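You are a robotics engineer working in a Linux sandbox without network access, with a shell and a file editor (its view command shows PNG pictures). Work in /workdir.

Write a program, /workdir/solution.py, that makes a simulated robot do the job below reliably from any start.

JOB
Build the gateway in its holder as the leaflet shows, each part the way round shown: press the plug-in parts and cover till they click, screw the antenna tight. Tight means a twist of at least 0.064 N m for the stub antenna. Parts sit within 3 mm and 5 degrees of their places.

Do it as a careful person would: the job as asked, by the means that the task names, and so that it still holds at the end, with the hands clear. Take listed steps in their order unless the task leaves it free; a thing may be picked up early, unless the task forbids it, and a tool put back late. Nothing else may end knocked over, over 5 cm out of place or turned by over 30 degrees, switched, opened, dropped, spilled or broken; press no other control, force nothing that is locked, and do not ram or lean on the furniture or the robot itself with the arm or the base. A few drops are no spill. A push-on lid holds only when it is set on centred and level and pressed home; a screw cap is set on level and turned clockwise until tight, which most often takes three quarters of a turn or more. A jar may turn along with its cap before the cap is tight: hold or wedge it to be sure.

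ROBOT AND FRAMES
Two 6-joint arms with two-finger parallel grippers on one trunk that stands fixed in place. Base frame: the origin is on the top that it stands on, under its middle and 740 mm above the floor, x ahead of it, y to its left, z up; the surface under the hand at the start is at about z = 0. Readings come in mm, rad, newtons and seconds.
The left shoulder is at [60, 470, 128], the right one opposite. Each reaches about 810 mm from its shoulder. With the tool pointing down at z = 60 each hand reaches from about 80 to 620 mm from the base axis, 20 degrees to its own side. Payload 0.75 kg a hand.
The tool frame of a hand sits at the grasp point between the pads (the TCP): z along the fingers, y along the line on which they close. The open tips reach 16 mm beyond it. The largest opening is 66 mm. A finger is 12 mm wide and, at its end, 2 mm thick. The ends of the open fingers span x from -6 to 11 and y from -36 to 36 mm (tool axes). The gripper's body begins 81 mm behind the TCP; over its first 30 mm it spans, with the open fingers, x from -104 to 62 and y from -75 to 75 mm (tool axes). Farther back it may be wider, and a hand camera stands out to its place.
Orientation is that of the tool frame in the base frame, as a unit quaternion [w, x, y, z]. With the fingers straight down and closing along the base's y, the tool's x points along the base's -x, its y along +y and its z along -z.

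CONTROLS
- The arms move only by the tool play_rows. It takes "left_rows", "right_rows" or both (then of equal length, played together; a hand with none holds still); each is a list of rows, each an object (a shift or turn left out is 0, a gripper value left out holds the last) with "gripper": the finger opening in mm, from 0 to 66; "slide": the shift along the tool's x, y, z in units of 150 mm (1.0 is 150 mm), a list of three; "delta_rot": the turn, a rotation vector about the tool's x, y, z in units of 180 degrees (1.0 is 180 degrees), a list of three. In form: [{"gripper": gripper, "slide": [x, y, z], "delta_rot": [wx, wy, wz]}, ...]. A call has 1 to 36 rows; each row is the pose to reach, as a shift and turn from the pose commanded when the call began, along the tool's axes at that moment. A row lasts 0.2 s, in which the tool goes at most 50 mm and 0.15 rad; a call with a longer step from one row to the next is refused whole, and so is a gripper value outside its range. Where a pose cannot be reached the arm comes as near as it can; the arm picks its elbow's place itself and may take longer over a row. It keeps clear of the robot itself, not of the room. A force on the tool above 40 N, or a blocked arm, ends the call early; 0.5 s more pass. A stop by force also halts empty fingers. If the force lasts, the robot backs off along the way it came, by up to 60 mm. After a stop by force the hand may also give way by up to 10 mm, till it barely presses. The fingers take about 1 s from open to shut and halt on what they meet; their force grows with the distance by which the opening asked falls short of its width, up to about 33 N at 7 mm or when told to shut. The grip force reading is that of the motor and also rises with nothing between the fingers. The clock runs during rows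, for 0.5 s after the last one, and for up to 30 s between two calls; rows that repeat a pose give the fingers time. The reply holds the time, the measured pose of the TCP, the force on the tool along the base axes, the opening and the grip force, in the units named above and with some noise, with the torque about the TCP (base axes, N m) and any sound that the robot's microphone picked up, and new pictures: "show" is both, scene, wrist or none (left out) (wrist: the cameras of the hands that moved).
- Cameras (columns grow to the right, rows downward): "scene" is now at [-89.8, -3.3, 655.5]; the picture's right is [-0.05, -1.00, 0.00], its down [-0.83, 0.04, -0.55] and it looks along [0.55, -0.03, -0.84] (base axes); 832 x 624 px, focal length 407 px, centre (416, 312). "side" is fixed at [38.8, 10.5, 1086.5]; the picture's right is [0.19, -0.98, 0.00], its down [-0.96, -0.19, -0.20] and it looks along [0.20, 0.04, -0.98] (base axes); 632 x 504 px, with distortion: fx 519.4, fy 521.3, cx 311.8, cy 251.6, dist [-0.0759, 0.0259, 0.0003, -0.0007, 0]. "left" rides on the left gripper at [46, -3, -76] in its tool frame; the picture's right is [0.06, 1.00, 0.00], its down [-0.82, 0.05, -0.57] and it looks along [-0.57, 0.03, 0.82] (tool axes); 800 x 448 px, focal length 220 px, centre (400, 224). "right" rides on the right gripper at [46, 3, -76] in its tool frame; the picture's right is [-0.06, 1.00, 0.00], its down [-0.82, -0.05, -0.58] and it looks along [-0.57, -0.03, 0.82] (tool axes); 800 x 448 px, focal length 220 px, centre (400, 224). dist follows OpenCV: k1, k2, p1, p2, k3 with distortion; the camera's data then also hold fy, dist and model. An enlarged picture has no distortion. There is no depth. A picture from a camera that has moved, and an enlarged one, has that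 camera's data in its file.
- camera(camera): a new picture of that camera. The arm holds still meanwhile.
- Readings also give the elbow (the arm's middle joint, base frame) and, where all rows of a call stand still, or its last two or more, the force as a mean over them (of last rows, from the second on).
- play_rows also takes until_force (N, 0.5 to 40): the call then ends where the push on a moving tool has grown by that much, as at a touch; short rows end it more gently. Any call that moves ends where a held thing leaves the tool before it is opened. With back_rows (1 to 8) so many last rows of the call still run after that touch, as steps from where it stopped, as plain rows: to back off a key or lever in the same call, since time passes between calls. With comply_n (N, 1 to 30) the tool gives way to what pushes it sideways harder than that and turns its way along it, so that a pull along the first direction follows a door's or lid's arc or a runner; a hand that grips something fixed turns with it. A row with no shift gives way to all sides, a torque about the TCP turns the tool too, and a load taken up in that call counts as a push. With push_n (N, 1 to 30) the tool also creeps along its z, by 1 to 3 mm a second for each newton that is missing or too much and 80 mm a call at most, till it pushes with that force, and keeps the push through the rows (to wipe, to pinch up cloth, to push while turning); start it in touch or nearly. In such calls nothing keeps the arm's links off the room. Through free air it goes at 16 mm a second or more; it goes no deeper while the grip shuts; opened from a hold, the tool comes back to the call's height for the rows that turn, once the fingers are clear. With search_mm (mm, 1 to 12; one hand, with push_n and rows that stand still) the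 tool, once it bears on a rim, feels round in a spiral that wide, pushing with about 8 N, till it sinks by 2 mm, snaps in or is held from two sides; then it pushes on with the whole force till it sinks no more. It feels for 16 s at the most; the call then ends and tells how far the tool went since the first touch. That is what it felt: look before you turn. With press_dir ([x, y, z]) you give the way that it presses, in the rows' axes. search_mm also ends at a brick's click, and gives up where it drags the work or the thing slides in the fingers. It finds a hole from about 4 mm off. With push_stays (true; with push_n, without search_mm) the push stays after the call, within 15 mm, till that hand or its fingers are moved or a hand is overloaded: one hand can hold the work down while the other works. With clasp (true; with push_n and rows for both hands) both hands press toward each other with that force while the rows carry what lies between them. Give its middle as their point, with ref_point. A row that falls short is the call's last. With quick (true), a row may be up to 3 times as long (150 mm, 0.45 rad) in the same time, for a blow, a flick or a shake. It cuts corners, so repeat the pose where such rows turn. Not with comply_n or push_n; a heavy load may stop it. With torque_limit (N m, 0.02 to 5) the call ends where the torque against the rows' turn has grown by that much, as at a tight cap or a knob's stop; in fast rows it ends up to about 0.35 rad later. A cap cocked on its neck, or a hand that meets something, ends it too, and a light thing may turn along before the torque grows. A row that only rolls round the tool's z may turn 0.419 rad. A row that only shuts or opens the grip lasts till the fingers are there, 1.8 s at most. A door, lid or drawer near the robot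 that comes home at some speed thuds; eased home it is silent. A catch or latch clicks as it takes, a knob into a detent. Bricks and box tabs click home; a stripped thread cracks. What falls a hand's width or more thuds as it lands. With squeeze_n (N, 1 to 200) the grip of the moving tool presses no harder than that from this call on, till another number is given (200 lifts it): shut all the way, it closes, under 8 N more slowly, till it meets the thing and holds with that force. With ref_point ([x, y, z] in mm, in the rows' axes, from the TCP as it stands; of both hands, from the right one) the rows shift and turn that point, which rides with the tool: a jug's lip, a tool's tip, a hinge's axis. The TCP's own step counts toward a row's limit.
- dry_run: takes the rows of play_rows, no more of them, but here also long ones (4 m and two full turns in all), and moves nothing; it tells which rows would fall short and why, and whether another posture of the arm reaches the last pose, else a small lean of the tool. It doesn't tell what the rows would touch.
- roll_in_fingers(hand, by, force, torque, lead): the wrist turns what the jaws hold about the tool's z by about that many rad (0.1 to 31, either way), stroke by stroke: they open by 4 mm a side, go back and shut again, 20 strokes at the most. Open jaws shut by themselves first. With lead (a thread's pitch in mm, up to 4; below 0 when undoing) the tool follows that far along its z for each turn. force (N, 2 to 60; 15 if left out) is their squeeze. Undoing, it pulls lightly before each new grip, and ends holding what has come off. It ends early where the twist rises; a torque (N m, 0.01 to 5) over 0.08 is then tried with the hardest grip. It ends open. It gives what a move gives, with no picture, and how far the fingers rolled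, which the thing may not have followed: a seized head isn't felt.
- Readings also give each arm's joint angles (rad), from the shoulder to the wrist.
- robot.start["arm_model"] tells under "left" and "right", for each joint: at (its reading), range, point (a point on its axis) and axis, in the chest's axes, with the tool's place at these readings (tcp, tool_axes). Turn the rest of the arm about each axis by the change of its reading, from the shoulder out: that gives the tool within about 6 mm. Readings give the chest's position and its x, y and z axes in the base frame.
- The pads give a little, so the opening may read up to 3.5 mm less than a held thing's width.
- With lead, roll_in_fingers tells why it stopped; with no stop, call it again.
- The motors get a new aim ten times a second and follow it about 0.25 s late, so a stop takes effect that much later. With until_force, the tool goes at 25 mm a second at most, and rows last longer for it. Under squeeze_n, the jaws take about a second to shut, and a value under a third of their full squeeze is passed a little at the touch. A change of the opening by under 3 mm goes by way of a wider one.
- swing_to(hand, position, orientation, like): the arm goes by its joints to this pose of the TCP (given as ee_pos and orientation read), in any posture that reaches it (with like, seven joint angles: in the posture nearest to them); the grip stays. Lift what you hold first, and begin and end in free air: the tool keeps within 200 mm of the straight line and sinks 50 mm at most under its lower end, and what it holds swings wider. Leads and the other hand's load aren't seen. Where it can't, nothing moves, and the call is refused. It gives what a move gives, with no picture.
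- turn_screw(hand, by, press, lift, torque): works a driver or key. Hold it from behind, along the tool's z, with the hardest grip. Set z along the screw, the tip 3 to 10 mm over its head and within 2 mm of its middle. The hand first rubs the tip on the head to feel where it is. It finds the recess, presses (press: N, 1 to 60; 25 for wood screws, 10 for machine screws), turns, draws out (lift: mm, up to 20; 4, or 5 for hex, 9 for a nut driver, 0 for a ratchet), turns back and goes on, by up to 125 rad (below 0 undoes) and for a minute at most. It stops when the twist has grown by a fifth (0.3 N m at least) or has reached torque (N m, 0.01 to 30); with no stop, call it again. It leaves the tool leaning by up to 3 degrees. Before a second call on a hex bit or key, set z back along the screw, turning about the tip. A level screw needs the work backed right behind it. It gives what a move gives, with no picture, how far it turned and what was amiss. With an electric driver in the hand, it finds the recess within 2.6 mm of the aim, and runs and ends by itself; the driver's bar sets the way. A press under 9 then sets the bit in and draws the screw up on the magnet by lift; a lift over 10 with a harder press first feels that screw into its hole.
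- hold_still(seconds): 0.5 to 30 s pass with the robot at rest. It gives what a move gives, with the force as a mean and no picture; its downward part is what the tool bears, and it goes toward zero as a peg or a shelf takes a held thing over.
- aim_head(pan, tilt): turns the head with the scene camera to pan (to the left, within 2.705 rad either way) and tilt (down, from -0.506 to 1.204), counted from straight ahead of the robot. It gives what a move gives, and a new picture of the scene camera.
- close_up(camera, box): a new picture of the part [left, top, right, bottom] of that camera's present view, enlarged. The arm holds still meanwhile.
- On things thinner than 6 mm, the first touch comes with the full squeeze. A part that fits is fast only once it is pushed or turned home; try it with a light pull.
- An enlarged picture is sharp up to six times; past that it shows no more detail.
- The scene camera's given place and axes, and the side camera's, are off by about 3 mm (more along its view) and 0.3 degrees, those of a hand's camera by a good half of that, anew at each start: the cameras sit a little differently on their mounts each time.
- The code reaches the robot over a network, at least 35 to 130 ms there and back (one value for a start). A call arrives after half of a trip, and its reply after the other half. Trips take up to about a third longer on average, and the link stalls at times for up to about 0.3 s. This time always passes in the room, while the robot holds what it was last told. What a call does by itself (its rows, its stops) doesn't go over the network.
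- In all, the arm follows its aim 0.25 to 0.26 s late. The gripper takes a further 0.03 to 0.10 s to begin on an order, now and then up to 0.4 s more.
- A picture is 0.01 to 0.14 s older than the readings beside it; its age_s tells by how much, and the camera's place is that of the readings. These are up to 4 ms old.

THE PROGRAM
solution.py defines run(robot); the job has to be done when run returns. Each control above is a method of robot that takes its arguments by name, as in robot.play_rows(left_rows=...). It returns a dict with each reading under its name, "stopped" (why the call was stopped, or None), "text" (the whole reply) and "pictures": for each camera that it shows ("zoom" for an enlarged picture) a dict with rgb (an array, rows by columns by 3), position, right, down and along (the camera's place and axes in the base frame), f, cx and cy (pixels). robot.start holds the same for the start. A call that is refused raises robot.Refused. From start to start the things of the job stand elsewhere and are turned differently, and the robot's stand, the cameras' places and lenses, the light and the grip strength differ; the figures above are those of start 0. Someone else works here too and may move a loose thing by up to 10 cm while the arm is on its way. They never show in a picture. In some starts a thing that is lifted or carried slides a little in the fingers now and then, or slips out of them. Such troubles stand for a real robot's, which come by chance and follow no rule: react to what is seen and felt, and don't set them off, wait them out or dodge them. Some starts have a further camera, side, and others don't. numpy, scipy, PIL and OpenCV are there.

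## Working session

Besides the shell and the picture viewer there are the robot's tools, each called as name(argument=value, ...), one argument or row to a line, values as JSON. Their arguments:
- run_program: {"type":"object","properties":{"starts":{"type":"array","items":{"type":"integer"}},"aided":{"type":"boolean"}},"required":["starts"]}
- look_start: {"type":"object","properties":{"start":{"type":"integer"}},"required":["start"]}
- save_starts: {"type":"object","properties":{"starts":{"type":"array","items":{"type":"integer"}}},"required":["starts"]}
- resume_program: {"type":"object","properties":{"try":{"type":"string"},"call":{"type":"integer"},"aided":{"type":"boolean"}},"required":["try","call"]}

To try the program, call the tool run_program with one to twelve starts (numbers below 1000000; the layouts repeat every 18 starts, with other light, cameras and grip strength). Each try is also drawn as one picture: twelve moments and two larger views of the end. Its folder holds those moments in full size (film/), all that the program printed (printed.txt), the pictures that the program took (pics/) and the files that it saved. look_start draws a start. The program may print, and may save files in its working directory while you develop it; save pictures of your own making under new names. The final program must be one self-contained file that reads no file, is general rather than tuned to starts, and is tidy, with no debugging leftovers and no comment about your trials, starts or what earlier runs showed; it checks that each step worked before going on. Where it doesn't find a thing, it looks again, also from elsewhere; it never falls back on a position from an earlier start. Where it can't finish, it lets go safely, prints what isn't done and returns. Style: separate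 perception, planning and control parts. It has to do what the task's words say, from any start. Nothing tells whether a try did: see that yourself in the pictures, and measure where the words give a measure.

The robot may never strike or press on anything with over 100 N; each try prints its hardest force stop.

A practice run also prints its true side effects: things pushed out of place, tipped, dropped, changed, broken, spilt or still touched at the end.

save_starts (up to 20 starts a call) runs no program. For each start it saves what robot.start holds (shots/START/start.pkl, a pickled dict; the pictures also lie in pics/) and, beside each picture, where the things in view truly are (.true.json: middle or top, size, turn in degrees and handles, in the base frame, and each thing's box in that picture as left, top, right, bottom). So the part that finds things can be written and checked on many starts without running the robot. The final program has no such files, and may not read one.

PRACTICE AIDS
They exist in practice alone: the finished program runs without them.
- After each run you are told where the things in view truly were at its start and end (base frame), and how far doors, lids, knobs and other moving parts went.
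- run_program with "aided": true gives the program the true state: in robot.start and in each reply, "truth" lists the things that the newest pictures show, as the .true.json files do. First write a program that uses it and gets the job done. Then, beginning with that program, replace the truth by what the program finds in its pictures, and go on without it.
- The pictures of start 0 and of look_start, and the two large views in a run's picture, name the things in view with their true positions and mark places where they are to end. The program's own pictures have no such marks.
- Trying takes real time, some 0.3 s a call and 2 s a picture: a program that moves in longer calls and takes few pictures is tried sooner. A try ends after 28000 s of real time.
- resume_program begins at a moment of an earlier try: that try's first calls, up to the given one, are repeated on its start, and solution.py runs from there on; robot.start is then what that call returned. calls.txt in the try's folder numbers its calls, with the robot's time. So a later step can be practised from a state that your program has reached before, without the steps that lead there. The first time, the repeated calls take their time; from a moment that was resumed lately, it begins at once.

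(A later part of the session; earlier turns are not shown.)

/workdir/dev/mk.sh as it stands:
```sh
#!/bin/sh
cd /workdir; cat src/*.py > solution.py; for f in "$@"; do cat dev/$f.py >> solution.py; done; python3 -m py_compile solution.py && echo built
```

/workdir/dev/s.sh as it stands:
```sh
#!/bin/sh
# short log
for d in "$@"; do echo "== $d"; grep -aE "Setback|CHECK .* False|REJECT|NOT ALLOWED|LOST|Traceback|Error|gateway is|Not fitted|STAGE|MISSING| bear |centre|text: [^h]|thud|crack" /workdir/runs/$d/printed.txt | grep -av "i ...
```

run_program(
  starts=[2027,2020,2024],
  aided=true,
)

```text
start 2027: the program ran to its end; ended at 846 s after 971 calls; force stops 0; side effects: none; picture: runs/055_start2027/film.png
truly, at the start (base frame, mm): main board middle [83.0, 231.0, 16.0], turned -139.0 degrees; radio module middle [27.0, -103.0, 7.0], turned 132.0 degrees; input module middle [338.0, -367.0, 7.0], turned -98.0 degrees; relay middle [494.0, -240.0, 8.0], turned -87.0 degrees; relay middle [271.0, -344.0, 8.0], turned -162.0 degrees; backup cell middle [427.0, 12.0, 7.0], turned 144.0 degrees; gateway cover middle [367.0, 408.0, 19.0], turned -123.0 degrees; signal terminal middle [429.0, -50.0, 13.0], turned 3.0 degrees; power terminal middle [230.0, -116.0, 19.0], turned 97.0 degrees; stub antenna middle [348.0, -228.0, 35.0], turned -92.0 degrees; gateway housing middle [279.0, 100.0, 16.0], turned -90.0 degrees; kitting mat middle [275.0, -151.0, 8.0], turned -92.0 degrees; gateway leaflet middle [605.0, 43.0, 133.0], turned -88.0 degrees
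truly, at the end (base frame, mm): main board middle [280.0, 100.0, 33.0], turned -91.0 degrees; radio module middle [277.0, 147.0, 27.0], turned -91.0 degrees; input module middle [276.0, 53.0, 27.0], turned -91.0 degrees; relay middle [309.0, 108.0, 28.0], turned -90.0 degrees; relay middle [309.0, 72.0, 28.0], turned 90.0 degrees; backup cell middle [310.0, 145.0, 28.0], turned -91.0 degrees; gateway cover middle [280.0, 100.0, 35.0], turned -90.0 degrees; signal terminal middle [249.0, 140.0, 33.0], turned 90.0 degrees; power terminal middle [249.0, 70.0, 33.0], turned 90.0 degrees; stub antenna middle [312.0, 39.0, 70.0], turned 176.0 degrees
0 0.2]
668.2   text: heard: snap
669.6  descend [0.3 -0.5 1.6][0.1 0.1 -0.2] aim -0.7 F [0.0 8.7 9.4] click
673.6  fixed o092 0.77 n306 [0.5 0.4 -0.2][-0.3 -0.1 -0.3] doubt [0.18 0.22]
673.6  again o093 0.92 [0.3 -0.6 1.2][1.0 -0.6 0.0] TRUE-est [-0.1 0.8 -0.6] yaw 90.0 tilt 0 foot 20.0
673.6 CHECK power terminal True TRUE-est [0.0 -0.0 0.5] yaw 90.0 tilt 0 foot 20.0
673.6 STATE 863
673.6 plan stub antenna [350 -228 3] right w12 open28 tilt40 seat cost 16.1 1.3s
680.4  lying o094 [-1.2 -0.3 0.1] turn 2 lean 0.8 low 2.7
680.4 plan stub antenna [348 -228 3] right w12 open28 tilt40 seat cost 16.2 1.3s
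684.2  settle x1 [-0.0 0.2 -0.1][0.2 -0.3 0.1]
684.2  again o095 0.93 [-0.1 0.1 1.8][-0.3 -0.3 -0.3] 
688.5  gripped off by [1.1 0.0 0.5] gap 10.8
693.3  held o096 0.91 [-0.3 -0.4 0.7][0.5 0.1 0.1] gap 10.8 TRUE-est [1.6 1.6 0.8] yaw -3.0 tilt 0 foot 76.0
693.3  fixed o097 0.79 n98 [-2.3 -2.1 -2.3][0.5 0.0 0.1] doubt [1.20 0.71]
698.7  settle x1 [1.1 -0.8 -0.0][-0.0 0.1 -0.4]
698.7  held o098 0.91 [-0.1 0.1 0.1][0.1 -0.1 -0.2] gap 11.0 TRUE-est [-1.2 -0.1 -1.8] yaw -3.0 tilt 0 foot 52.0
698.7  fixed o099 0.86 n148 [0.9 0.3 1.0][0.2 0.1 0.1] doubt [0.55 0.32]
701.1  settle x1 [-0.1 0.4 -0.3][-0.2 -0.1 0.0]
707.9  descend [1.0 -0.2 0.5][-0.1 -0.1 -0.1] aim -2.0 F [1.1 0.0 0.7] -
712.0 STATE 887
712.0 plan stub antenna [314 40 43] left w12 open28 tilt0 seat cost 0.0 0.3s
721.5  fixed o100 0.62 n116 [-3.4 -0.4 -0.7][-0.1 -0.1 0.2] doubt [1.07 1.01]
721.5  lying o101 [-0.2 -1.3 -1.6] turn 3 lean 1.3 low 41.3
721.5 plan stub antenna [314 39 41] left w12 open28 tilt0 seat cost 0.2 0.3s
725.6  settle x1 [1.0 0.7 -1.1][0.2 0.1 0.2]
725.6  fixed o102 0.64 n141 [-0.2 0.2 0.3][0.1 0.1 0.1] doubt [0.77 0.77]
725.6  again o103 0.91 [0.0 0.1 2.3][-0.6 -0.2 2.5] TRUE-est [-0.8 0.1 -0.7] yaw -3.0 tilt 0 foot 43.0
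730.6  settle x2 [-0.5 -0.6 -0.7][0.3 0.1 -0.1]
740.3  twist 0.064 F [-0.6 1.5 -1.2] squeeze 0.0 gap 24.0
754.2  twist 0.078 F [-0.7 1.3 0.0] squeeze 33.2 gap 11.0
773.7  twist 0.080 F [-1.0 2.5 -0.4] squeeze 33.4 gap 11.0
793.3  twist 0.077 F [2.1 -4.9 1.2] squeeze 32.8 gap 11.0
813.1  twist 0.088 F [2.6 -4.7 2.2] squeeze 32.6 gap 11.0
833.2  twist 0.215 F [-0.9 1.1 -0.3] squeeze 32.3 gap 11.0
838.1  fixed o104 0.65 n85 [0.7 0.5 1.1][-0.4 0.4 -0.3] doubt [0.63 0.56]
838.1  again o105 0.78 [-0.2 0.2 -1.9][1.1 -0.5 0.4] TRUE-est [0.4 0.3 2.5] yaw 176.0 tilt 0 foot 41.0
838.1 CHECK stub antenna True TRUE-est [0.0 -0.0 0.5] yaw 176.0 tilt 0 foot 41.0
The gateway is built.

start 2020: the program ran to its end; ended at 741 s after 942 calls; force stops 0; side effects: none; picture: runs/055_start2020/film.png
truly, at the start (base frame, mm): main board middle [61.0, 110.0, 16.0], turned -172.0 degrees; radio module middle [346.0, -386.0, 7.0], turned -26.0 degrees; input module middle [63.0, -316.0, 11.0], turned -167.0 degrees; relay middle [69.0, -107.0, 14.0], turned 54.0 degrees; relay middle [360.0, 116.0, 8.0], turned -94.0 degrees; backup cell middle [363.0, 9.0, 7.0], turned -84.0 degrees; gateway cover middle [301.0, 302.0, 19.0], turned -132.0 degrees; signal terminal middle [73.0, 18.0, 13.0], turned 87.0 degrees; power terminal middle [149.0, -322.0, 8.0], turned 95.0 degrees; stub antenna middle [242.0, -260.0, 35.0], turned -86.0 degrees; gateway leaflet middle [550.0, 60.0, 133.0], turned -79.0 degrees; gateway housing middle [229.0, 50.0, 16.0], turned -90.0 degrees; kitting mat middle [162.0, -190.0, 8.0], turned -86.0 degrees
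truly, at the end (base frame, mm): main board middle [230.0, 50.0, 33.0], turned -91.0 degrees; radio module middle [227.0, 97.0, 27.0], turned -90.0 degrees; input module middle [226.0, 3.0, 27.0], turned -91.0 degrees; relay middle [259.0, 22.0, 28.0], turned 89.0 degrees; relay middle [259.0, 58.0, 28.0], turned 89.0 degrees; backup cell middle [260.0, 95.0, 28.0], turned -91.0 degrees; gateway cover middle [230.0, 50.0, 35.0], turned -90.0 degrees; signal terminal middle [199.0, 91.0, 33.0], turned -91.0 degrees; power terminal middle [199.0, 21.0, 33.0], turned 89.0 degrees; stub antenna middle [261.0, -11.0, 70.0], turned 40.0 degrees; kitting mat middle [162.0, -190.0, 8.0], turned -86.0 degrees
.6  settle x1 [0.2 -0.4 -0.1][0.0 0.1 -0.0]
563.1   text: heard: snap
564.3  descend [0.6 -0.4 -0.2][0.0 0.0 0.0] aim -2.0 F [0.2 -2.2 7.7] click
568.4  fixed o081 0.78 n240 [-1.0 0.2 -1.4][0.1 0.1 0.1] doubt [0.25 0.30]
568.4  again o082 0.92 [0.8 -1.4 0.9][-0.1 -0.3 -0.1] TRUE-est [-0.7 0.3 -0.3] yaw 90.0 tilt 0 foot 20.0
568.4 CHECK power terminal True TRUE-est [-0.0 -1.0 0.5] yaw 90.0 tilt 0 foot 20.0
568.4 STATE 788
568.4 plan stub antenna [243 -258 3] right w12 open28 tilt0 seat cost 0.0 1.6s
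577.2  lying o083 [0.9 3.3 4.3] turn 4 lean 0.7 low 7.3
577.2 plan stub antenna [244 -254 7] right w12 open28 tilt0 seat cost 0.3 1.6s
582.7  settle x1 [0.8 -0.4 0.5][-0.0 -0.1 0.3]
582.7  again o084 0.91 [-0.1 -0.3 1.4][-0.1 -0.3 -1.3] 
584.6  settle x1 [0.2 0.2 0.0][-0.2 -0.1 0.1]
588.5  gripped off by [1.0 0.0 -0.6] gap 11.2
595.1  held o085 0.85 [-0.7 -0.5 0.8][0.7 0.5 0.2] gap 11.2 TRUE-est [-0.6 0.6 -1.9] yaw -140.0 tilt 1 foot 74.0
595.1  fixed o086 0.72 n130 [-0.3 0.8 1.8][-0.8 -0.3 0.1] doubt [0.89 0.80]
599.4  settle x1 [-0.5 -0.3 -0.6][-0.1 0.2 0.1]
599.4  held o087 0.85 [-0.1 0.1 0.9][-0.1 0.6 0.2] gap 11.2 TRUE-est [-1.6 1.7 1.5] yaw -139.0 tilt 2 foot 53.0
599.4  fixed o088 0.79 n220 [0.6 -0.4 -0.1][0.4 0.2 -0.1] doubt [0.43 0.40]
601.5  settle x1 [-0.3 -0.4 -0.8][0.0 0.1 -0.0]
605.6  descend [-0.2 0.5 4.5][0.0 0.1 -0.0] aim 0.7 F [0.5 2.8 11.4] -
610.0  bear 4 r1.5 [-0.4 0.1 6.3][-0.1 -0.0 -0.0] F [2.0 4.3 12.2] -
614.0  descend [0.8 -0.4 -0.6][-0.1 0.1 -0.2] aim -2.0 F [-0.6 -2.7 -0.4] -
614.9  bear 4 r0.0 [0.8 -0.6 1.3][-0.1 0.1 -0.2] F [0.9 1.0 8.4] -
622.3  settle x1 [-0.7 0.9 -0.4][-0.0 0.1 -0.1]
622.3  fixed o089 0.63 n202 [0.0 1.6 0.4][-0.3 0.2 0.3] doubt [0.51 0.56]
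622.3  again o090 0.84 [-0.5 0.6 1.1][1.1 0.4 2.5] TRUE-est [-0.4 1.7 0.3] yaw -162.0 tilt 0 foot 43.0
625.8  settle x1 [-0.8 0.2 0.2][-0.0 -0.4 -0.1]
636.8  twist 0.098 F [-0.6 -1.1 -0.7] squeeze 0.2 gap 24.1
650.4  twist 0.090 F [0.5 -2.3 0.2] squeeze 28.1 gap 11.2
670.7  twist 0.107 F [-0.9 -2.7 -0.8] squeeze 27.3 gap 11.2
690.0  twist 0.109 F [0.1 1.0 -0.1] squeeze 27.7 gap 11.2
709.5  twist 0.095 F [-0.3 0.3 -0.1] squeeze 28.1 gap 11.2
728.7  twist 0.213 F [-1.8 -5.8 -0.1] squeeze 28.1 gap 11.2
733.6  fixed o091 0.72 n159 [-0.8 0.4 -0.0][-0.3 -0.3 -0.1] doubt [0.67 0.62]
733.6  again o092 0.84 [-0.1 -0.7 -0.9][1.3 0.5 0.7] TRUE-est [-1.1 1.3 1.5] yaw 40.0 tilt 0 foot 41.0
733.6 CHECK stub antenna True TRUE-est [-1.0 0.0 0.5] yaw 40.0 tilt 0 foot 41.0
The gateway is built.

start 2024: the program ran to its end; ended at 694 s after 706 calls; force stops 0; side effects: none; picture: runs/055_start2024/film.png
truly, at the start (base frame, mm): main board middle [200.0, 236.0, 16.0], turned 104.0 degrees; radio module middle [580.0, -203.0, 7.0], turned 7.0 degrees; input module middle [447.0, -118.0, 11.0], turned -156.0 degrees; relay middle [258.0, -210.0, 14.0], turned -68.0 degrees; relay middle [124.0, -98.0, 8.0], turned 86.0 degrees; backup cell middle [616.0, -311.0, 7.0], turned -112.0 degrees; gateway cover middle [413.0, 297.0, 19.0], turned 74.0 degrees; signal terminal middle [516.0, -117.0, 13.0], turned -152.0 degrees; power terminal middle [327.0, -267.0, 19.0], turned -120.0 degrees; stub antenna middle [426.0, -307.0, 35.0], turned -82.0 degrees; gateway housing middle [329.0, 50.0, 16.0], turned -90.0 degrees; gateway leaflet middle [655.0, 110.0, 133.0], turned -91.0 degrees
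truly, at the end (base frame, mm): main board middle [330.0, 50.0, 33.0], turned -91.0 degrees; radio module middle [327.0, 97.0, 27.0], turned -91.0 degrees; input module middle [326.0, 3.0, 27.0], turned -90.0 degrees; relay middle [359.0, 58.0, 28.0], turned 90.0 degrees; relay middle [359.0, 22.0, 28.0], turned -91.0 degrees; backup cell middle [360.0, 95.0, 27.0], turned -91.0 degrees; gateway cover middle [330.0, 50.0, 35.0], turned -90.0 degrees; signal terminal middle [299.0, 91.0, 33.0], turned 89.0 degrees; power terminal middle [299.0, 21.0, 33.0], turned -91.0 degrees; stub antenna middle [361.0, -11.0, 70.0], turned -175.0 degrees; kitting mat middle [342.0, -242.0, 8.0], turned -82.0 degrees
0.0 -0.1]
514.1  held o077 0.64 [0.1 -0.0 -0.1][0.0 0.1 0.1] gap 14.1 TRUE-est [-1.0 0.6 -0.8] yaw -90.0 tilt 0 foot 30.0
514.1  fixed o078 0.81 n252 [0.1 -0.4 0.6][-0.0 0.1 -0.0] doubt [0.16 0.20]
516.4  settle x1 [-0.2 -0.5 -0.5][-0.4 -0.1 -0.0]
519.2   text: heard: snap
520.5  descend [0.7 0.1 0.5][-0.1 0.1 -0.3] aim 1.5 F [0.3 1.0 4.6] click
524.7  fixed o079 0.78 n243 [0.1 0.4 -0.8][-0.1 -0.0 -0.0] doubt [0.22 0.27]
524.7  again o080 0.89 [0.4 -0.7 1.2][0.2 -0.3 -0.3] TRUE-est [-1.3 -0.3 -0.7] yaw -90.0 tilt 0 foot 20.0
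524.7 CHECK power terminal True TRUE-est [-1.0 -1.0 0.5] yaw -90.0 tilt 0 foot 20.0
524.7 STATE 597
524.7 plan stub antenna [429 -309 3] right w12 open28 tilt0 seat cost 0.9 1.2s
532.3  lying o081 [-5.0 -1.9 2.4] turn 2 lean 0.5 low 5.0
532.3 plan stub antenna [424 -311 5] right w12 open28 tilt0 seat cost 1.1 1.3s
536.7  settle x1 [0.1 0.2 -0.1][0.3 -0.2 -0.3]
536.7  again o082 0.93 [0.3 0.2 1.7][-0.3 0.0 0.3] 
541.2  gripped off by [0.0 0.0 -1.4] gap 11.0
547.7  held o083 0.88 [-0.4 -0.4 0.8][0.6 0.5 0.1] gap 10.9 TRUE-est [-1.3 1.7 0.7] yaw 5.0 tilt 1 foot 75.0
547.7  fixed o084 0.78 n176 [-0.1 -1.8 -0.4][0.4 -0.1 -0.0] doubt [0.31 0.37]
552.4  settle x1 [-0.7 0.4 -1.1][-0.1 0.1 0.0]
552.4  held o085 0.86 [-0.0 0.1 0.4][-0.1 0.4 0.1] gap 10.9 TRUE-est [-1.5 -0.3 0.6] yaw 5.0 tilt 1 foot 53.0
552.4  fixed o086 0.79 n213 [0.0 0.2 0.2][0.1 -0.1 0.0] doubt [0.20 0.23]
560.1  settle x5 [0.0 -0.3 0.7][0.0 0.0 0.0]
566.5  descend [0.6 -1.0 -0.0][0.3 -0.0 -0.1] aim -2.0 F [-0.3 -0.5 1.7] -
567.5  bear 4 r0.0 [0.7 -0.8 1.8][0.1 -0.1 -0.1] F [4.9 5.9 11.9] -
575.4  settle x1 [0.1 -1.2 0.7][0.0 -0.1 0.1]
575.4  fixed o087 0.65 n210 [-0.6 1.1 0.6][-0.9 -0.3 0.3] doubt [0.45 0.49]
575.4  again o088 0.84 [0.1 -0.2 0.4][-0.1 1.0 1.2] TRUE-est [-1.4 0.2 0.5] yaw -59.0 tilt 0 foot 43.0
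578.8  settle x1 [-0.2 0.3 -0.1][-0.0 -0.0 0.1]
589.4  twist 0.087 F [5.5 8.6 0.4] squeeze 0.0 gap 24.0
603.1  twist 0.098 F [0.4 1.0 0.1] squeeze 31.2 gap 10.9
622.6  twist 0.092 F [2.6 3.6 0.8] squeeze 30.4 gap 11.0
642.2  twist 0.108 F [-2.1 -3.0 -0.1] squeeze 31.0 gap 11.0
661.6  twist 0.093 F [0.7 2.3 -1.2] squeeze 31.1 gap 11.0
681.3  twist 0.203 F [1.8 4.9 2.2] squeeze 30.3 gap 11.0
686.1  fixed o089 0.62 n235 [0.4 0.4 0.3][0.0 0.3 -0.4] doubt [0.35 0.41]
686.1  again o090 0.86 [-0.1 -0.7 -0.2][0.6 0.2 -0.6] TRUE-est [-1.0 0.9 0.8] yaw -175.0 tilt 0 foot 41.0
686.1 CHECK stub antenna True TRUE-est [-1.0 0.0 0.5] yaw -175.0 tilt 0 foot 41.0
The gateway is built.
```

```bash
cd /workdir; dev/mk.sh; python3 dev/unused.py; wc solution.py; grep -a Setback runs/055*/printed.txt; ls runs | tail -5
```

```text
built
unused defs ['run']
unused attrs []
long []
  2148  12942 109922 solution.py
runs/055_start2020/printed.txt:Setback with the input module: it is not where it was
runs/055_start2027/printed.txt:Setback with the main board: it is not where it was
runs/055_start2027/printed.txt:Setback with the backup cell: it does not click
runs/055_start2027/printed.txt:Setback with the backup cell: it does not click
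runs/055_start2027/printed.txt:Setback with the backup cell: it does not click
054_start3018
054_start3019
055_start2020
055_start2024
055_start2027
```

```bash
cd /workdir; diff dev/solution_v1.py solution.py
```

```text
363c363
<     areas: how many square mm of which colours a view from above shows of it.
---
>     looks: how many square mm of which colours a view from above shows of it, as a rule and if it has turned over.
372c372
<     def __init__(self, name, model, areas, rests=(), period=360, axis=None, holds=(), entry=0.0, proud=0.0,
---
>     def __init__(self, name, model, looks, rests=(), period=360, axis=None, holds=(), entry=0.0, proud=0.0,
374c374
<         self.name, self.model, self.areas, self.period, self.axis = name, model, areas, period, axis
---
>         self.name, self.model, self.looks, self.period, self.axis = name, model, looks, period, axis
416,418c416,418
< LEAFLET = Kind("leaflet", leaflet_model(), {LIGHT: 60000}, bulk=leaflet_bulk())
< HOLDER = Kind("holder", holder_model(), {LIGHT: 9000, SLATE: 9000})
< BOARD = Kind("main board", board_model(), {GREEN: 3500, BLUE: 700},
---
> LEAFLET = Kind("leaflet", leaflet_model(), [{LIGHT: 60000}], bulk=leaflet_bulk())
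> HOLDER = Kind("holder", holder_model(), [{LIGHT: 9000, SLATE: 9000}])
> BOARD = Kind("main board", board_model(), [{GREEN: 3500, BLUE: 700}],
420c420
< INPUT = Kind("input module", module_model((44, 63, 101), BLUE), {BLUE: 400}, TOPPLED,
---
> INPUT = Kind("input module", module_model((44, 63, 101), BLUE), [{BLUE: 400}, {BLACK: 900}], TOPPLED,
422c422
< RADIO = Kind("radio module", module_model((44, 80, 61), PALE_GREEN), {GREEN: 600}, TOPPLED,
---
> RADIO = Kind("radio module", module_model((44, 80, 61), PALE_GREEN), [{GREEN: 600}, {BLACK: 900}], TOPPLED,
424c424
< RELAY = Kind("relay", relay_model(), {YELLOW: 300}, TOPPLED, period=180,
---
> RELAY = Kind("relay", relay_model(), [{YELLOW: 300}], TOPPLED, period=180,
426c426
< CELL = Kind("backup cell", cell_model(), {PURPLE: 200}, (about("y", 90), about("y", -90)), axis=0,
---
> CELL = Kind("backup cell", cell_model(), [{PURPLE: 200}], (about("y", 90), about("y", -90)), axis=0,
429c429
< COVER = Kind("cover", cover_model(), {LIGHT: 9000, BLACK: 2000},
---
> COVER = Kind("cover", cover_model(), [{LIGHT: 9000, BLACK: 2000}],
431c431
< SIGNAL = Kind("signal terminal", terminal_model(4, GREEN), {GREEN: 350}, TOPPLED, period=180,
---
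> SIGNAL = Kind("signal terminal", terminal_model(4, GREEN), [{GREEN: 350}], TOPPLED, period=180,
433c433
< POWER = Kind("power terminal", terminal_model(3, ORANGE), {ORANGE: 250}, TOPPLED, period=180,
---
> POWER = Kind("power terminal", terminal_model(3, ORANGE), [{ORANGE: 250}], TOPPLED, period=180,
435c435
< ANTENNA = Kind("stub antenna", antenna_model(), {BLACK: 450}, (about("y", 90),), axis=2,
---
> ANTENNA = Kind("stub antenna", antenna_model(), [{BLACK: 450}], (about("y", 90),), axis=2,
739,740c739,740
<     def spots(self, kind, count):
<         """The places whose colours best suit a kind of thing."""
---
>     def spots(self, kind, areas, count):
>         """The places whose colours best suit one look of a kind of thing."""
743c743
<         for colour, area in kind.areas.items():
---
>         for colour, area in areas.items():
751c751
<             if score[cell] < 0.15 ** len(kind.areas):
---
>             if score[cell] < 0.15 ** len(areas):
1048c1048,1062
<         """Sets a thing's pose from the best sighting at the likely spots, if there is a sure one."""
---
>         """Sets a thing's pose if it is seen where the colours suit it, or where it was lost."""
>         kind = thing.kind
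>         for areas in kind.looks:
>             spots = [(spot, 25 if kind.small else 55) for spot in self.map.spots(kind, areas, 4)]
>             if thing.lost_at is not None and areas is kind.looks[0]:
>                 below = self.view.on_level(self.view.project(np.r_[thing.lost_at[:2], min(thing.lost_at[2], 45)]), 3.0)
>                 if self.view.shows(self.view.project(below), 10):
>                     spots.insert(min(len(spots), 1), (below, 55))
>             thing.pose = self.best_at(thing, spots)
>             if thing.pose is not None:
>                 self.map.explain(kind.model, thing.pose, wholly=kind is LEAFLET)
>                 return
> 
>     def best_at(self, thing, spots):
>         """A thing's pose from the best sighting at some spots, if there is a sure one."""
1050,1054d1063
<         spots = [(spot, 25 if kind.small else 55) for spot in self.map.spots(kind, 4)]
<         if thing.lost_at is not None:
<             below = self.view.on_level(self.view.project(np.r_[thing.lost_at[:2], min(thing.lost_at[2], 45)]), 3.0)
<             if self.view.shows(self.view.project(below), 10):
<                 spots.insert(min(len(spots), 1), (below, 55))
1063,1065c1072
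<         if found is not None:
<             thing.pose = found
<             self.map.explain(kind.model, found, wholly=kind is LEAFLET)
---
>         return found
1997a2005
>         """Takes hold of a part. The cell is held with extra care, since the fingers must pass between its clips."""
2011a2020,2021
>         if kind is CELL and move.opening > move.grip.width + 12 and arm.miss(grasp) > 1.0:
>             arm.settle(grasp, onward, 0.9)
```

```bash
cd /workdir; dev/s.sh runs/055_start2027 | cut -c1-260 | grep -a -n -i -A60 "cell" | head -150
```

```text
grep: /workdir/runs/runs/055_start2027/printed.txt: No such file or directory
grep: /workdir/runs/runs/055_start2027/printed.txt: No such file or directory
```

```bash
cd /workdir; cat src/i_job.py
```

```text
# ======================================================================================
# The job
# ======================================================================================

MOST_SETBACKS, MOST_MOVES = 14, 45
DOWN = np.array([0.0, 0.0, -10.0])
OUTSIDE = (SIGNAL, POWER, ANTENNA)
BY_SIZE = [LEAFLET, HOLDER, BOARD, COVER, ANTENNA, INPUT, RADIO, RELAY, CELL, SIGNAL, POWER]


class Hold:
    """A part between the fingers: its pose in the tool's frame, and where it was taken from."""

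    def __init__(self, part, move, in_tool):
        self.part, self.kind, self.move, self.arm = part, part.kind, move, move.arm
        self.in_tool, self.source = in_tool, part.pose

    @property
    def pose(self):
        return self.arm.tool @ self.in_tool

    def tool_for(self, place, above=0.0):
        return shift(z=above) @ place @ inverse(self.in_tool)

    def is_firm(self):
        return -5 < self.arm.gap - self.move.grip.width < 2.5


class Job:
    def __init__(self, robot):
        self.robot, self.eyes = robot, Eyes(robot)
        self.arms = [Arm(robot, side) for side in ("left", "right")]
        self.leaflet, self.holder = Thing(LEAFLET), Thing(HOLDER)
        self.parts = [Thing(kind, seat) for kind, seat in STEPS]
        self.things = [self.leaflet, self.holder] + self.parts
        self.stand = stand_model([arm.chain.shoulder for arm in self.arms], self.eyes.lenses["scene"].pose[:3, 3])
        self.planner = Planner(self.arms, self.stand, self.things)
        self.working, self.map, self.hold, self.attempts = set(self.arms), None, None, []

    def do(self):
        for arm in self.arms:
            self.eyes.find_mount(arm)
        self.build()

    def build(self):
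        setbacks, surveyed = 0, self.map is not None
        for _ in range(MOST_MOVES):
            part = next((part for part in self.parts if not part.fitted), None)
            if part is None or setbacks > MOST_SETBACKS:
                break
            self.attempts = []
            try:
                if not surveyed:
                    self.survey(part)
                surveyed = True
                self.advance(part)
            except (Setback, self.robot.Refused) as setback:
                print(f"Setback with the {part.kind.name}: {setback}")
                setbacks, surveyed = setbacks + 1, False
                part.tried += self.attempts[-1:]
                self.recover()
        self.recover()
        missing = [part.kind.name for part in self.parts if not part.fitted]
        print("Not fitted: " + ", ".join(missing) if missing else "The gateway is built.")

    # ---- Getting about ----

    def go(self, arm, tool, gap=None):
        """Takes a hand, with what it holds, through free air to a pose."""
        hold = self.hold if self.hold is not None and self.hold.arm is arm else None
        load = () if hold is None else (hold.part, hold.in_tool)
        waypoints = self.planner.route(arm, tool, max(gap or 0, arm.gap), *load)
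        if waypoints is None:
            raise Setback("no clear way for the hand")
        self.working.add(arm)
        arm.travel(waypoints, gap, 55.0 if hold is None else 36.0)

    def park(self, arm):
        if arm in self.working:
            side = math.copysign(1, arm.chain.shoulder[1])
            self.go(arm, shift(*(arm.chain.shoulder + (200, 40 * side, 170))) @ about("y", 180), 66)
            self.working.discard(arm)

    def employ(self, arm):
        for other in self.arms:
            if other is not arm:
                self.park(other)
        if not arm.calibrated and self.holder.pose is not None:
            toward = (self.holder.pose[:3, 3] - arm.chain.shoulder) * (1, 1, 0)
            spot = arm.chain.shoulder * (1, 1, 0) + unit(toward) * min(np.linalg.norm(toward) - 10, 520) + UP * 125
            self.go(arm, shift(*spot) @ about("z", heading(toward)) @ about("y", 180), 66)
            self.take_bearings(arm, leeway=30)

    def recover(self):
        """Lays down what is held, and takes both hands out of the way."""
        for attempt in range(4):
            try:
                if self.hold is not None:
                    self.put_back(self.hold, attempt)
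                for arm in list(self.working):
                    arm.relax()
                    if arm.tool[2, 3] < 90:
                        arm.glide(arm.tool @ shift(z=-30), stride=8)
                    self.park(arm)
                    arm.calibrated = False
                return
            except (Setback, self.robot.Refused) as setback:
                print(f"Setback while clearing the hands: {setback}")

    def put_back(self, hold, attempt):
        """Sets a part down where it came from or, if that has failed, on what is straight below it."""
        arm = hold.arm
        hold.part.snapped |= arm.clicked
        arm.relax()
        if arm.gap < 4:
            hold.part.pose, self.hold = hold.pose, None
            hold.part.lose()
        elif hold.part.snapped or apart(hold.pose, hold.source)[0] < 7 or attempt > 1:
            self.let_go(hold, hold.move.release)
        elif attempt == 0:
            arm.glide(shift(z=max(0.0, 75 - hold.kind.lowest(hold.pose))) @ arm.tool, stride=8)
            self.set_down(hold, hold.source)
        else:
            arm.descend(shift(z=-hold.kind.lowest(hold.pose)) @ arm.tool, beyond=20)
            self.let_go(hold, hold.move.release)

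    # ---- Looking ----

    def survey(self, wanted=None):
        """Finds all loose things anew. What the scene camera does not show is looked for with the hands' cameras."""
        before = {part: part.pose for part in self.parts if not part.fitted and part is not wanted}
        for part in self.parts:
            if not part.fitted:
                part.lose()
        for arm in self.arms:
            self.park(arm)
        search = Search(self.eyes.whole("scene"), functools.partial(self.eyes.close_up, "scene"), self.things,
                        [(self.stand, np.eye(4))])
        for thing in self.missing():
            search.find(thing)
        for part, place in before.items():
            if part.pose is None and place is not None and not search.is_taken(part.kind, place):
                part.pose = place
        self.map = search.map
        self.sweep()
        for thing in self.missing():
            thing.not_at = []

    def missing(self):
        return sorted((thing for thing in self.things if thing.pose is None), key=lambda t: BY_SIZE.index(t.kind))

    def sweep(self):
        """Looks down on one stretch of the table after another while a part or the holder is missing."""
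        spots = [np.array([x, y, 0.0]) for x in (150, 370) for y in (-330, -110, 110, 330)]
        while spots and (wanted := [thing for thing in self.missing() if thing.kind is not LEAFLET]):
            last = wanted[0].lost_at
            spot = spots.pop(0 if last is None else int(np.argmin([np.linalg.norm(spot - last) for spot in spots])))
            arm = min(self.arms, key=lambda arm: np.linalg.norm(spot - arm.chain.shoulder))
            outward = (spot - arm.chain.shoulder) * (1, 1, 0)
            self.employ(arm)
            looks = [shift(*spot) @ about("z", heading(outward)) @ shift(ahead, 0, 150) @ about("y", 190)
                     for ahead in (40, -20, -80)]
            look = next((tool for tool in looks if self.planner.route(arm, tool, 66) is not None), None)
            if look is None:
                continue
            self.go(arm, look, 66)
            view, fingers = self.eyes.from_hand(arm)
            search = Search(view, lambda points: self.eyes.from_hand(arm, points)[0], self.things,
                            [(self.stand, np.eye(4))] + fingers, radius=380)
            for thing in wanted:
                search.find(thing)

    def assembly(self, for_kind=None):
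        """What has been built so far as one kind of thing, with most trust in what the next part goes onto."""
        model = Model()
        model.add(HOLDER.model, np.eye(4), 1.0 if for_kind in (None, BOARD, COVER) else 0.1)
        for part in self.parts:
            if part.fitted:
                model.add(part.kind.model, part.seat, 0.5 if part.kind.small else 1.0)
        return Kind("gateway", model, {})

    def take_bearings(self, arm, for_kind=None, load=(), leeway=0):
        """Measures where the tool truly is from how its camera sees the holder, unless that view is doubtful."""
        fit = self.eyes.fixed(arm, self.assembly(for_kind), self.holder.pose, load, leeway)
        distance, angle = apart(fit.pose, self.holder.pose)
        if fit.score > 0.35 and fit.doubt()[0] < 1.5 and distance < leeway + 5 and angle < 2.5 + leeway / 4:
            arm.calibrate(self.holder.pose @ inverse(fit.pose) @ arm.tool)
        elif not arm.calibrated:
            raise Setback("the hand's camera does not make out the holder")

    def measure(self, hold, place):
        """Measures how a part sits in the fingers. Tells whether it can be brought to a place like that."""
        fit = self.eyes.held(hold.arm, hold.kind, hold.in_tool)
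        in_tool = inverse(hold.arm.tool) @ fit.pose
        if hold.kind.axis is not None:
            in_tool = hold.kind.rolled_like(in_tool, hold.in_tool)
        if fit.score < 0.4 or not self.planner.allows(hold.arm, place @ inverse(in_tool), hold.part):
            return False
        hold.in_tool = in_tool
        return hold.is_firm()

    def is_on_holder(self, part):
        middle = apply(inverse(self.holder.pose), part.middle)
        return bool(np.all(np.abs(middle[:2]) < HOLDER.size[:2] / 2 + 15))

    # ---- Taking a part ----

    def advance(self, part):
        """Makes one move with a part: to its seat if that can be done, else to where it can be gripped better."""
        if part.pose is None or self.holder.pose is None:
            raise Setback("it was not found")
        move = self.inspect(part)
        part.snapped &= move.in_guides
        if part.snapped:
            self.check(move.arm, part)
            return
        if move.in_guides and part.kind is ANTENNA:
            self.tighten(part, move)
            return
        hold = self.grip(part, move)
        if move.in_guides and self.seat(hold):
            self.finish(hold)
            return
        hold.arm.glide(hold.tool_for(part.pose, part.kind.entry + HOVER), stride=8)
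        if not hold.is_firm():
            raise Setback("it did not come along")
        if move.final:
            self.fit(hold)
        else:
            self.set_down(hold, move.target)

    def inspect(self, part):
        """Brings a hand over a part, and settles on a move from what that hand's camera shows."""
        seat, surveyed, rehearsed = self.holder.pose @ part.seat, part.middle, None
        move = self.planner.plan(part, seat, self.map.is_bare)
        for _ in range(5):
            if move is None:
                part.not_at.append(part.middle)
                raise Setback("there is no way to grip it")
            arm, on_holder = move.arm, self.is_on_holder(part)
            self.attempts.append((arm, part.pose @ move.grip.tool))
            self.employ(arm)
            if self.needs_rehearsal(part, move, rehearsed):
                self.rehearse(part, move)
                rehearsed = move
            self.go(arm, look_pose(part.kind, part.pose @ move.grip.tool), min(move.grip.width + 30, 66))
            if on_holder:
                self.take_bearings(arm, part.kind, [(part.kind.model, part.pose)], leeway=12)
            seen = self.eyes.lying(arm, part, self.things)
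            if seen is None:
                part.not_at.append(part.middle)
                raise Setback("it is not where it was")
            part.pose, part.not_at = seen, []
            drift = part.middle - surveyed
            drift *= np.linalg.norm(drift) < 15 and not on_holder
            move = self.planner.plan(part, seat, self.map.is_bare, arm, shift(*drift))
            if move is not None and move.arm is arm and not self.needs_rehearsal(part, move, rehearsed):
                distance, angle = apart(look_pose(part.kind, part.pose @ move.grip.tool), arm.tool)
                if distance < 30 and angle < 16:
                    return move
        raise Setback("it does not keep still")

    def needs_rehearsal(self, part, move, rehearsed):
        if part.kind.small or not move.final or self.is_on_holder(part):
            return False
        return rehearsed is None or rehearsed.arm is not move.arm or apart(rehearsed.grip.tool, move.grip.tool)[1] > 15

    def rehearse(self, part, move):
        """Takes bearings with the empty hand over the seat of a part so big that it will block the camera's view."""
        self.go(move.arm, shift(z=part.kind.entry + HOVER - 8) @ move.target @ move.grip.tool, 66)
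        for leeway in (12, 0):
            self.take_bearings(move.arm, part.kind, leeway=leeway)

    def grip(self, part, move):
        """Takes hold of a part. The cell is held with extra care, since the fingers must pass between its clips."""
        arm, kind = move.arm, part.kind
        grasp = part.pose @ move.grip.tool
        standoff = FINGERTIP[2] - apply(inverse(move.grip.tool), kind.corners)[:, 2].min() + 4
        standoff, onward = shift(z=-min(standoff, 24)), grasp[:3, 2] * 10
        arm.settle(grasp @ standoff, onward, 2.5, move.opening)
        fit = self.eyes.again(arm, kind, part.pose, placed(self.things, without=part))
        if fit.score < 0.4:
            raise Setback("it is no longer under the hand")
        part.pose = fit.pose
        grasp = part.pose @ move.grip.tool
        if arm.miss(grasp @ standoff) > 1.0:
            arm.settle(grasp @ standoff, onward, 1.0)
        arm.clicked = False
        arm.glide(grasp, stride=6)
        if kind is CELL and move.opening > move.grip.width + 12 and arm.miss(grasp) > 1.0:
            arm.settle(grasp, onward, 0.9)
        self.hold = Hold(part, move, inverse(move.grip.tool))
        arm.set_gap(0)
        self.hold.in_tool[[0, 2], 3] = apply(inverse(arm.tool), part.pose[:3, 3])[[0, 2]]
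        if not self.hold.is_firm():
            raise Setback("the fingers do not hold it as planned")
        return self.hold

    def let_go(self, hold, gap):
        arm = hold.arm
        hold.part.pose = hold.pose
        arm.set_gap(gap)
        self.hold = None
        arm.glide(look_pose(hold.kind, arm.tool), stride=8)

    def set_down(self, hold, place):
        arm = hold.arm
        self.go(arm, hold.tool_for(place, HOVER))
        arm.glide(hold.tool_for(place, 12 if self.measure(hold, place) else HOVER - 4), stride=5)
        arm.descend(hold.tool_for(place), beyond=20)
        self.let_go(hold, hold.move.grip.width + 12)

    # ---- Fitting a part ----

    def fit(self, hold):
        """Takes a part over its seat, aims it by the hand's camera and seats it. It keeps off the cover's walls."""
        arm, kind, seat = hold.arm, hold.kind, hold.move.target
        aside = self.holder.pose[:3, 1] * math.copysign(6, hold.part.seat[1, 3]) * (kind in OUTSIDE)
        self.go(arm, shift(*aside) @ hold.tool_for(seat, kind.entry + HOVER))
        self.aim_at(hold, seat, leeway=12)
        if kind in OUTSIDE:
            arm.glide(shift(*aside) @ hold.tool_for(seat, kind.entry + 10), stride=6)
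        for _ in range(3):
            arm.settle(hold.tool_for(seat, kind.entry + 4), DOWN - aside, 1.5)
            self.aim_at(hold, seat)
            arm.settle(hold.tool_for(seat, kind.entry + 3), DOWN - aside / 2, 0.65)
            if self.seat(hold):
                self.finish(hold)
                return
            arm.relax()
            arm.glide(hold.tool_for(seat, kind.entry + 8), stride=5)
        raise Setback("it does not go into its seat")

    def aim_at(self, hold, seat, leeway=0):
        if not self.measure(hold, seat):
            raise Setback("it does not sit in the fingers as planned")
        if hold.kind.small:
            self.take_bearings(hold.arm, hold.kind, [(hold.kind.model, hold.pose)], leeway)

    def seat(self, hold):
        """Brings a part down into its seat. Tells whether it went home; a wedged part is let go, not pulled out."""
        arm, kind = hold.arm, hold.kind
        tool, point = hold.tool_for(hold.move.target), hold.in_tool[:3, 3]

        def is_above(height):
            return not arm.clicked and arm.tool[2, 3] - tool[2, 3] > height

        arm.descend(shift(z=kind.proud) @ tool)
        for radius in (1.5, 2.5):
            if is_above(kind.proud + 1.2):
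                arm.centre(tool, point, 2)
            if is_above(kind.proud + 1.2):
                arm.bear(tool, point, 4, radius)
                arm.descend(shift(z=kind.proud) @ tool)
        if not kind.clicks:
            return not is_above(kind.proud + 2)
        for rubbed in (False, True):
            if rubbed and not arm.clicked:
                arm.bear(tool, point, 8, 1.2)
            for force in np.arange(6, kind.force + 1, 4):
                if is_above(1.2) or kind.wedges:
                    arm.centre(tool, point, 3)
                if not arm.clicked and arm.force[2] < 30 and (force < 12 or not is_above(kind.proud + 3)):
                    arm.bear(tool, point, force)
        if kind.wedges and not arm.clicked and not is_above(kind.proud):
            self.let_go(hold, hold.move.release)
            raise Setback("it does not click")
        return arm.clicked

    def finish(self, hold):
        """Lets a seated part go. The antenna's thread is started first, if the hand stands in line with it."""
        arm, part = hold.arm, hold.part
        part.snapped = arm.clicked and hold.kind.clicks
        in_line = hold.kind is ANTENNA and hold.move.grip.axial
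        if in_line:
            arm.bear(hold.tool_for(hold.move.target), hold.in_tool[:3, 3], 4)
            arm.roll(2.6)
        self.let_go(hold, hold.move.release)
        if in_line:
            self.tighten(part, hold.move)
        elif hold.kind is not ANTENNA:
            self.check(arm, part)

    def tighten(self, part, move):
        """Screws the antenna, which stands on its post, tight."""
        arm, seat = move.arm, self.holder.pose @ part.seat
        grasp = min((shift(z=1) @ place @ move.grip.tool for place in seats_of(ANTENNA, seat)),
                    key=lambda tool: apart(tool, arm.tool)[1] + arm.chain.strain(arm.aim(tool)) * 10)
        arm.settle(shift(z=30) @ grasp, DOWN, 2.0, move.opening)
        self.take_bearings(arm, ANTENNA, [(ANTENNA.model, part.pose)], leeway=6)
        fit = self.eyes.again(arm, ANTENNA, part.pose, [(self.assembly().model, self.holder.pose)])
        if fit.score < 0.35 or not is_in_guides(ANTENNA, seat, fit.pose):
            raise Setback("it does not stand on its post")
        opening = move.grip.width + 12
        arm.settle(grasp, DOWN, 0.8)
        arm.set_gap(opening)
        tight = arm.screw(opening, 1.25 * ANTENNA_TORQUE)
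        arm.glide(shift(z=LOOK_BACK[True]) @ arm.tool, stride=8)
        if not tight:
            raise Setback("it does not get tight")
        self.check(arm, part)

    def check(self, arm, part):
        """Counts a part as fitted if the camera of the hand that has just let it go shows it in its seat."""
        kind = part.kind
        seat = nearest_seat(kind, self.holder.pose @ part.seat, part.pose)
        self.take_bearings(arm, kind, [(kind.model, seat)], leeway=6)
        fit = self.eyes.again(arm, kind, seat, [(self.assembly().model, self.holder.pose)])
        if fit.score < 0.35:
            raise Setback("it is not seen in its place")
        aside, above, angle = offset_from(kind, seat, fit.pose)
        slack = 1.0 if not kind.small and not part.snapped else 2.0
        part.fitted = max(aside, abs(above)) < 2.2 * slack and angle < (12 if kind.small else 2.2 * slack)
        part.pose, part.snapped = seat if part.fitted else fit.pose, part.snapped and part.fitted


def run(robot):
    Job(robot).do()
```

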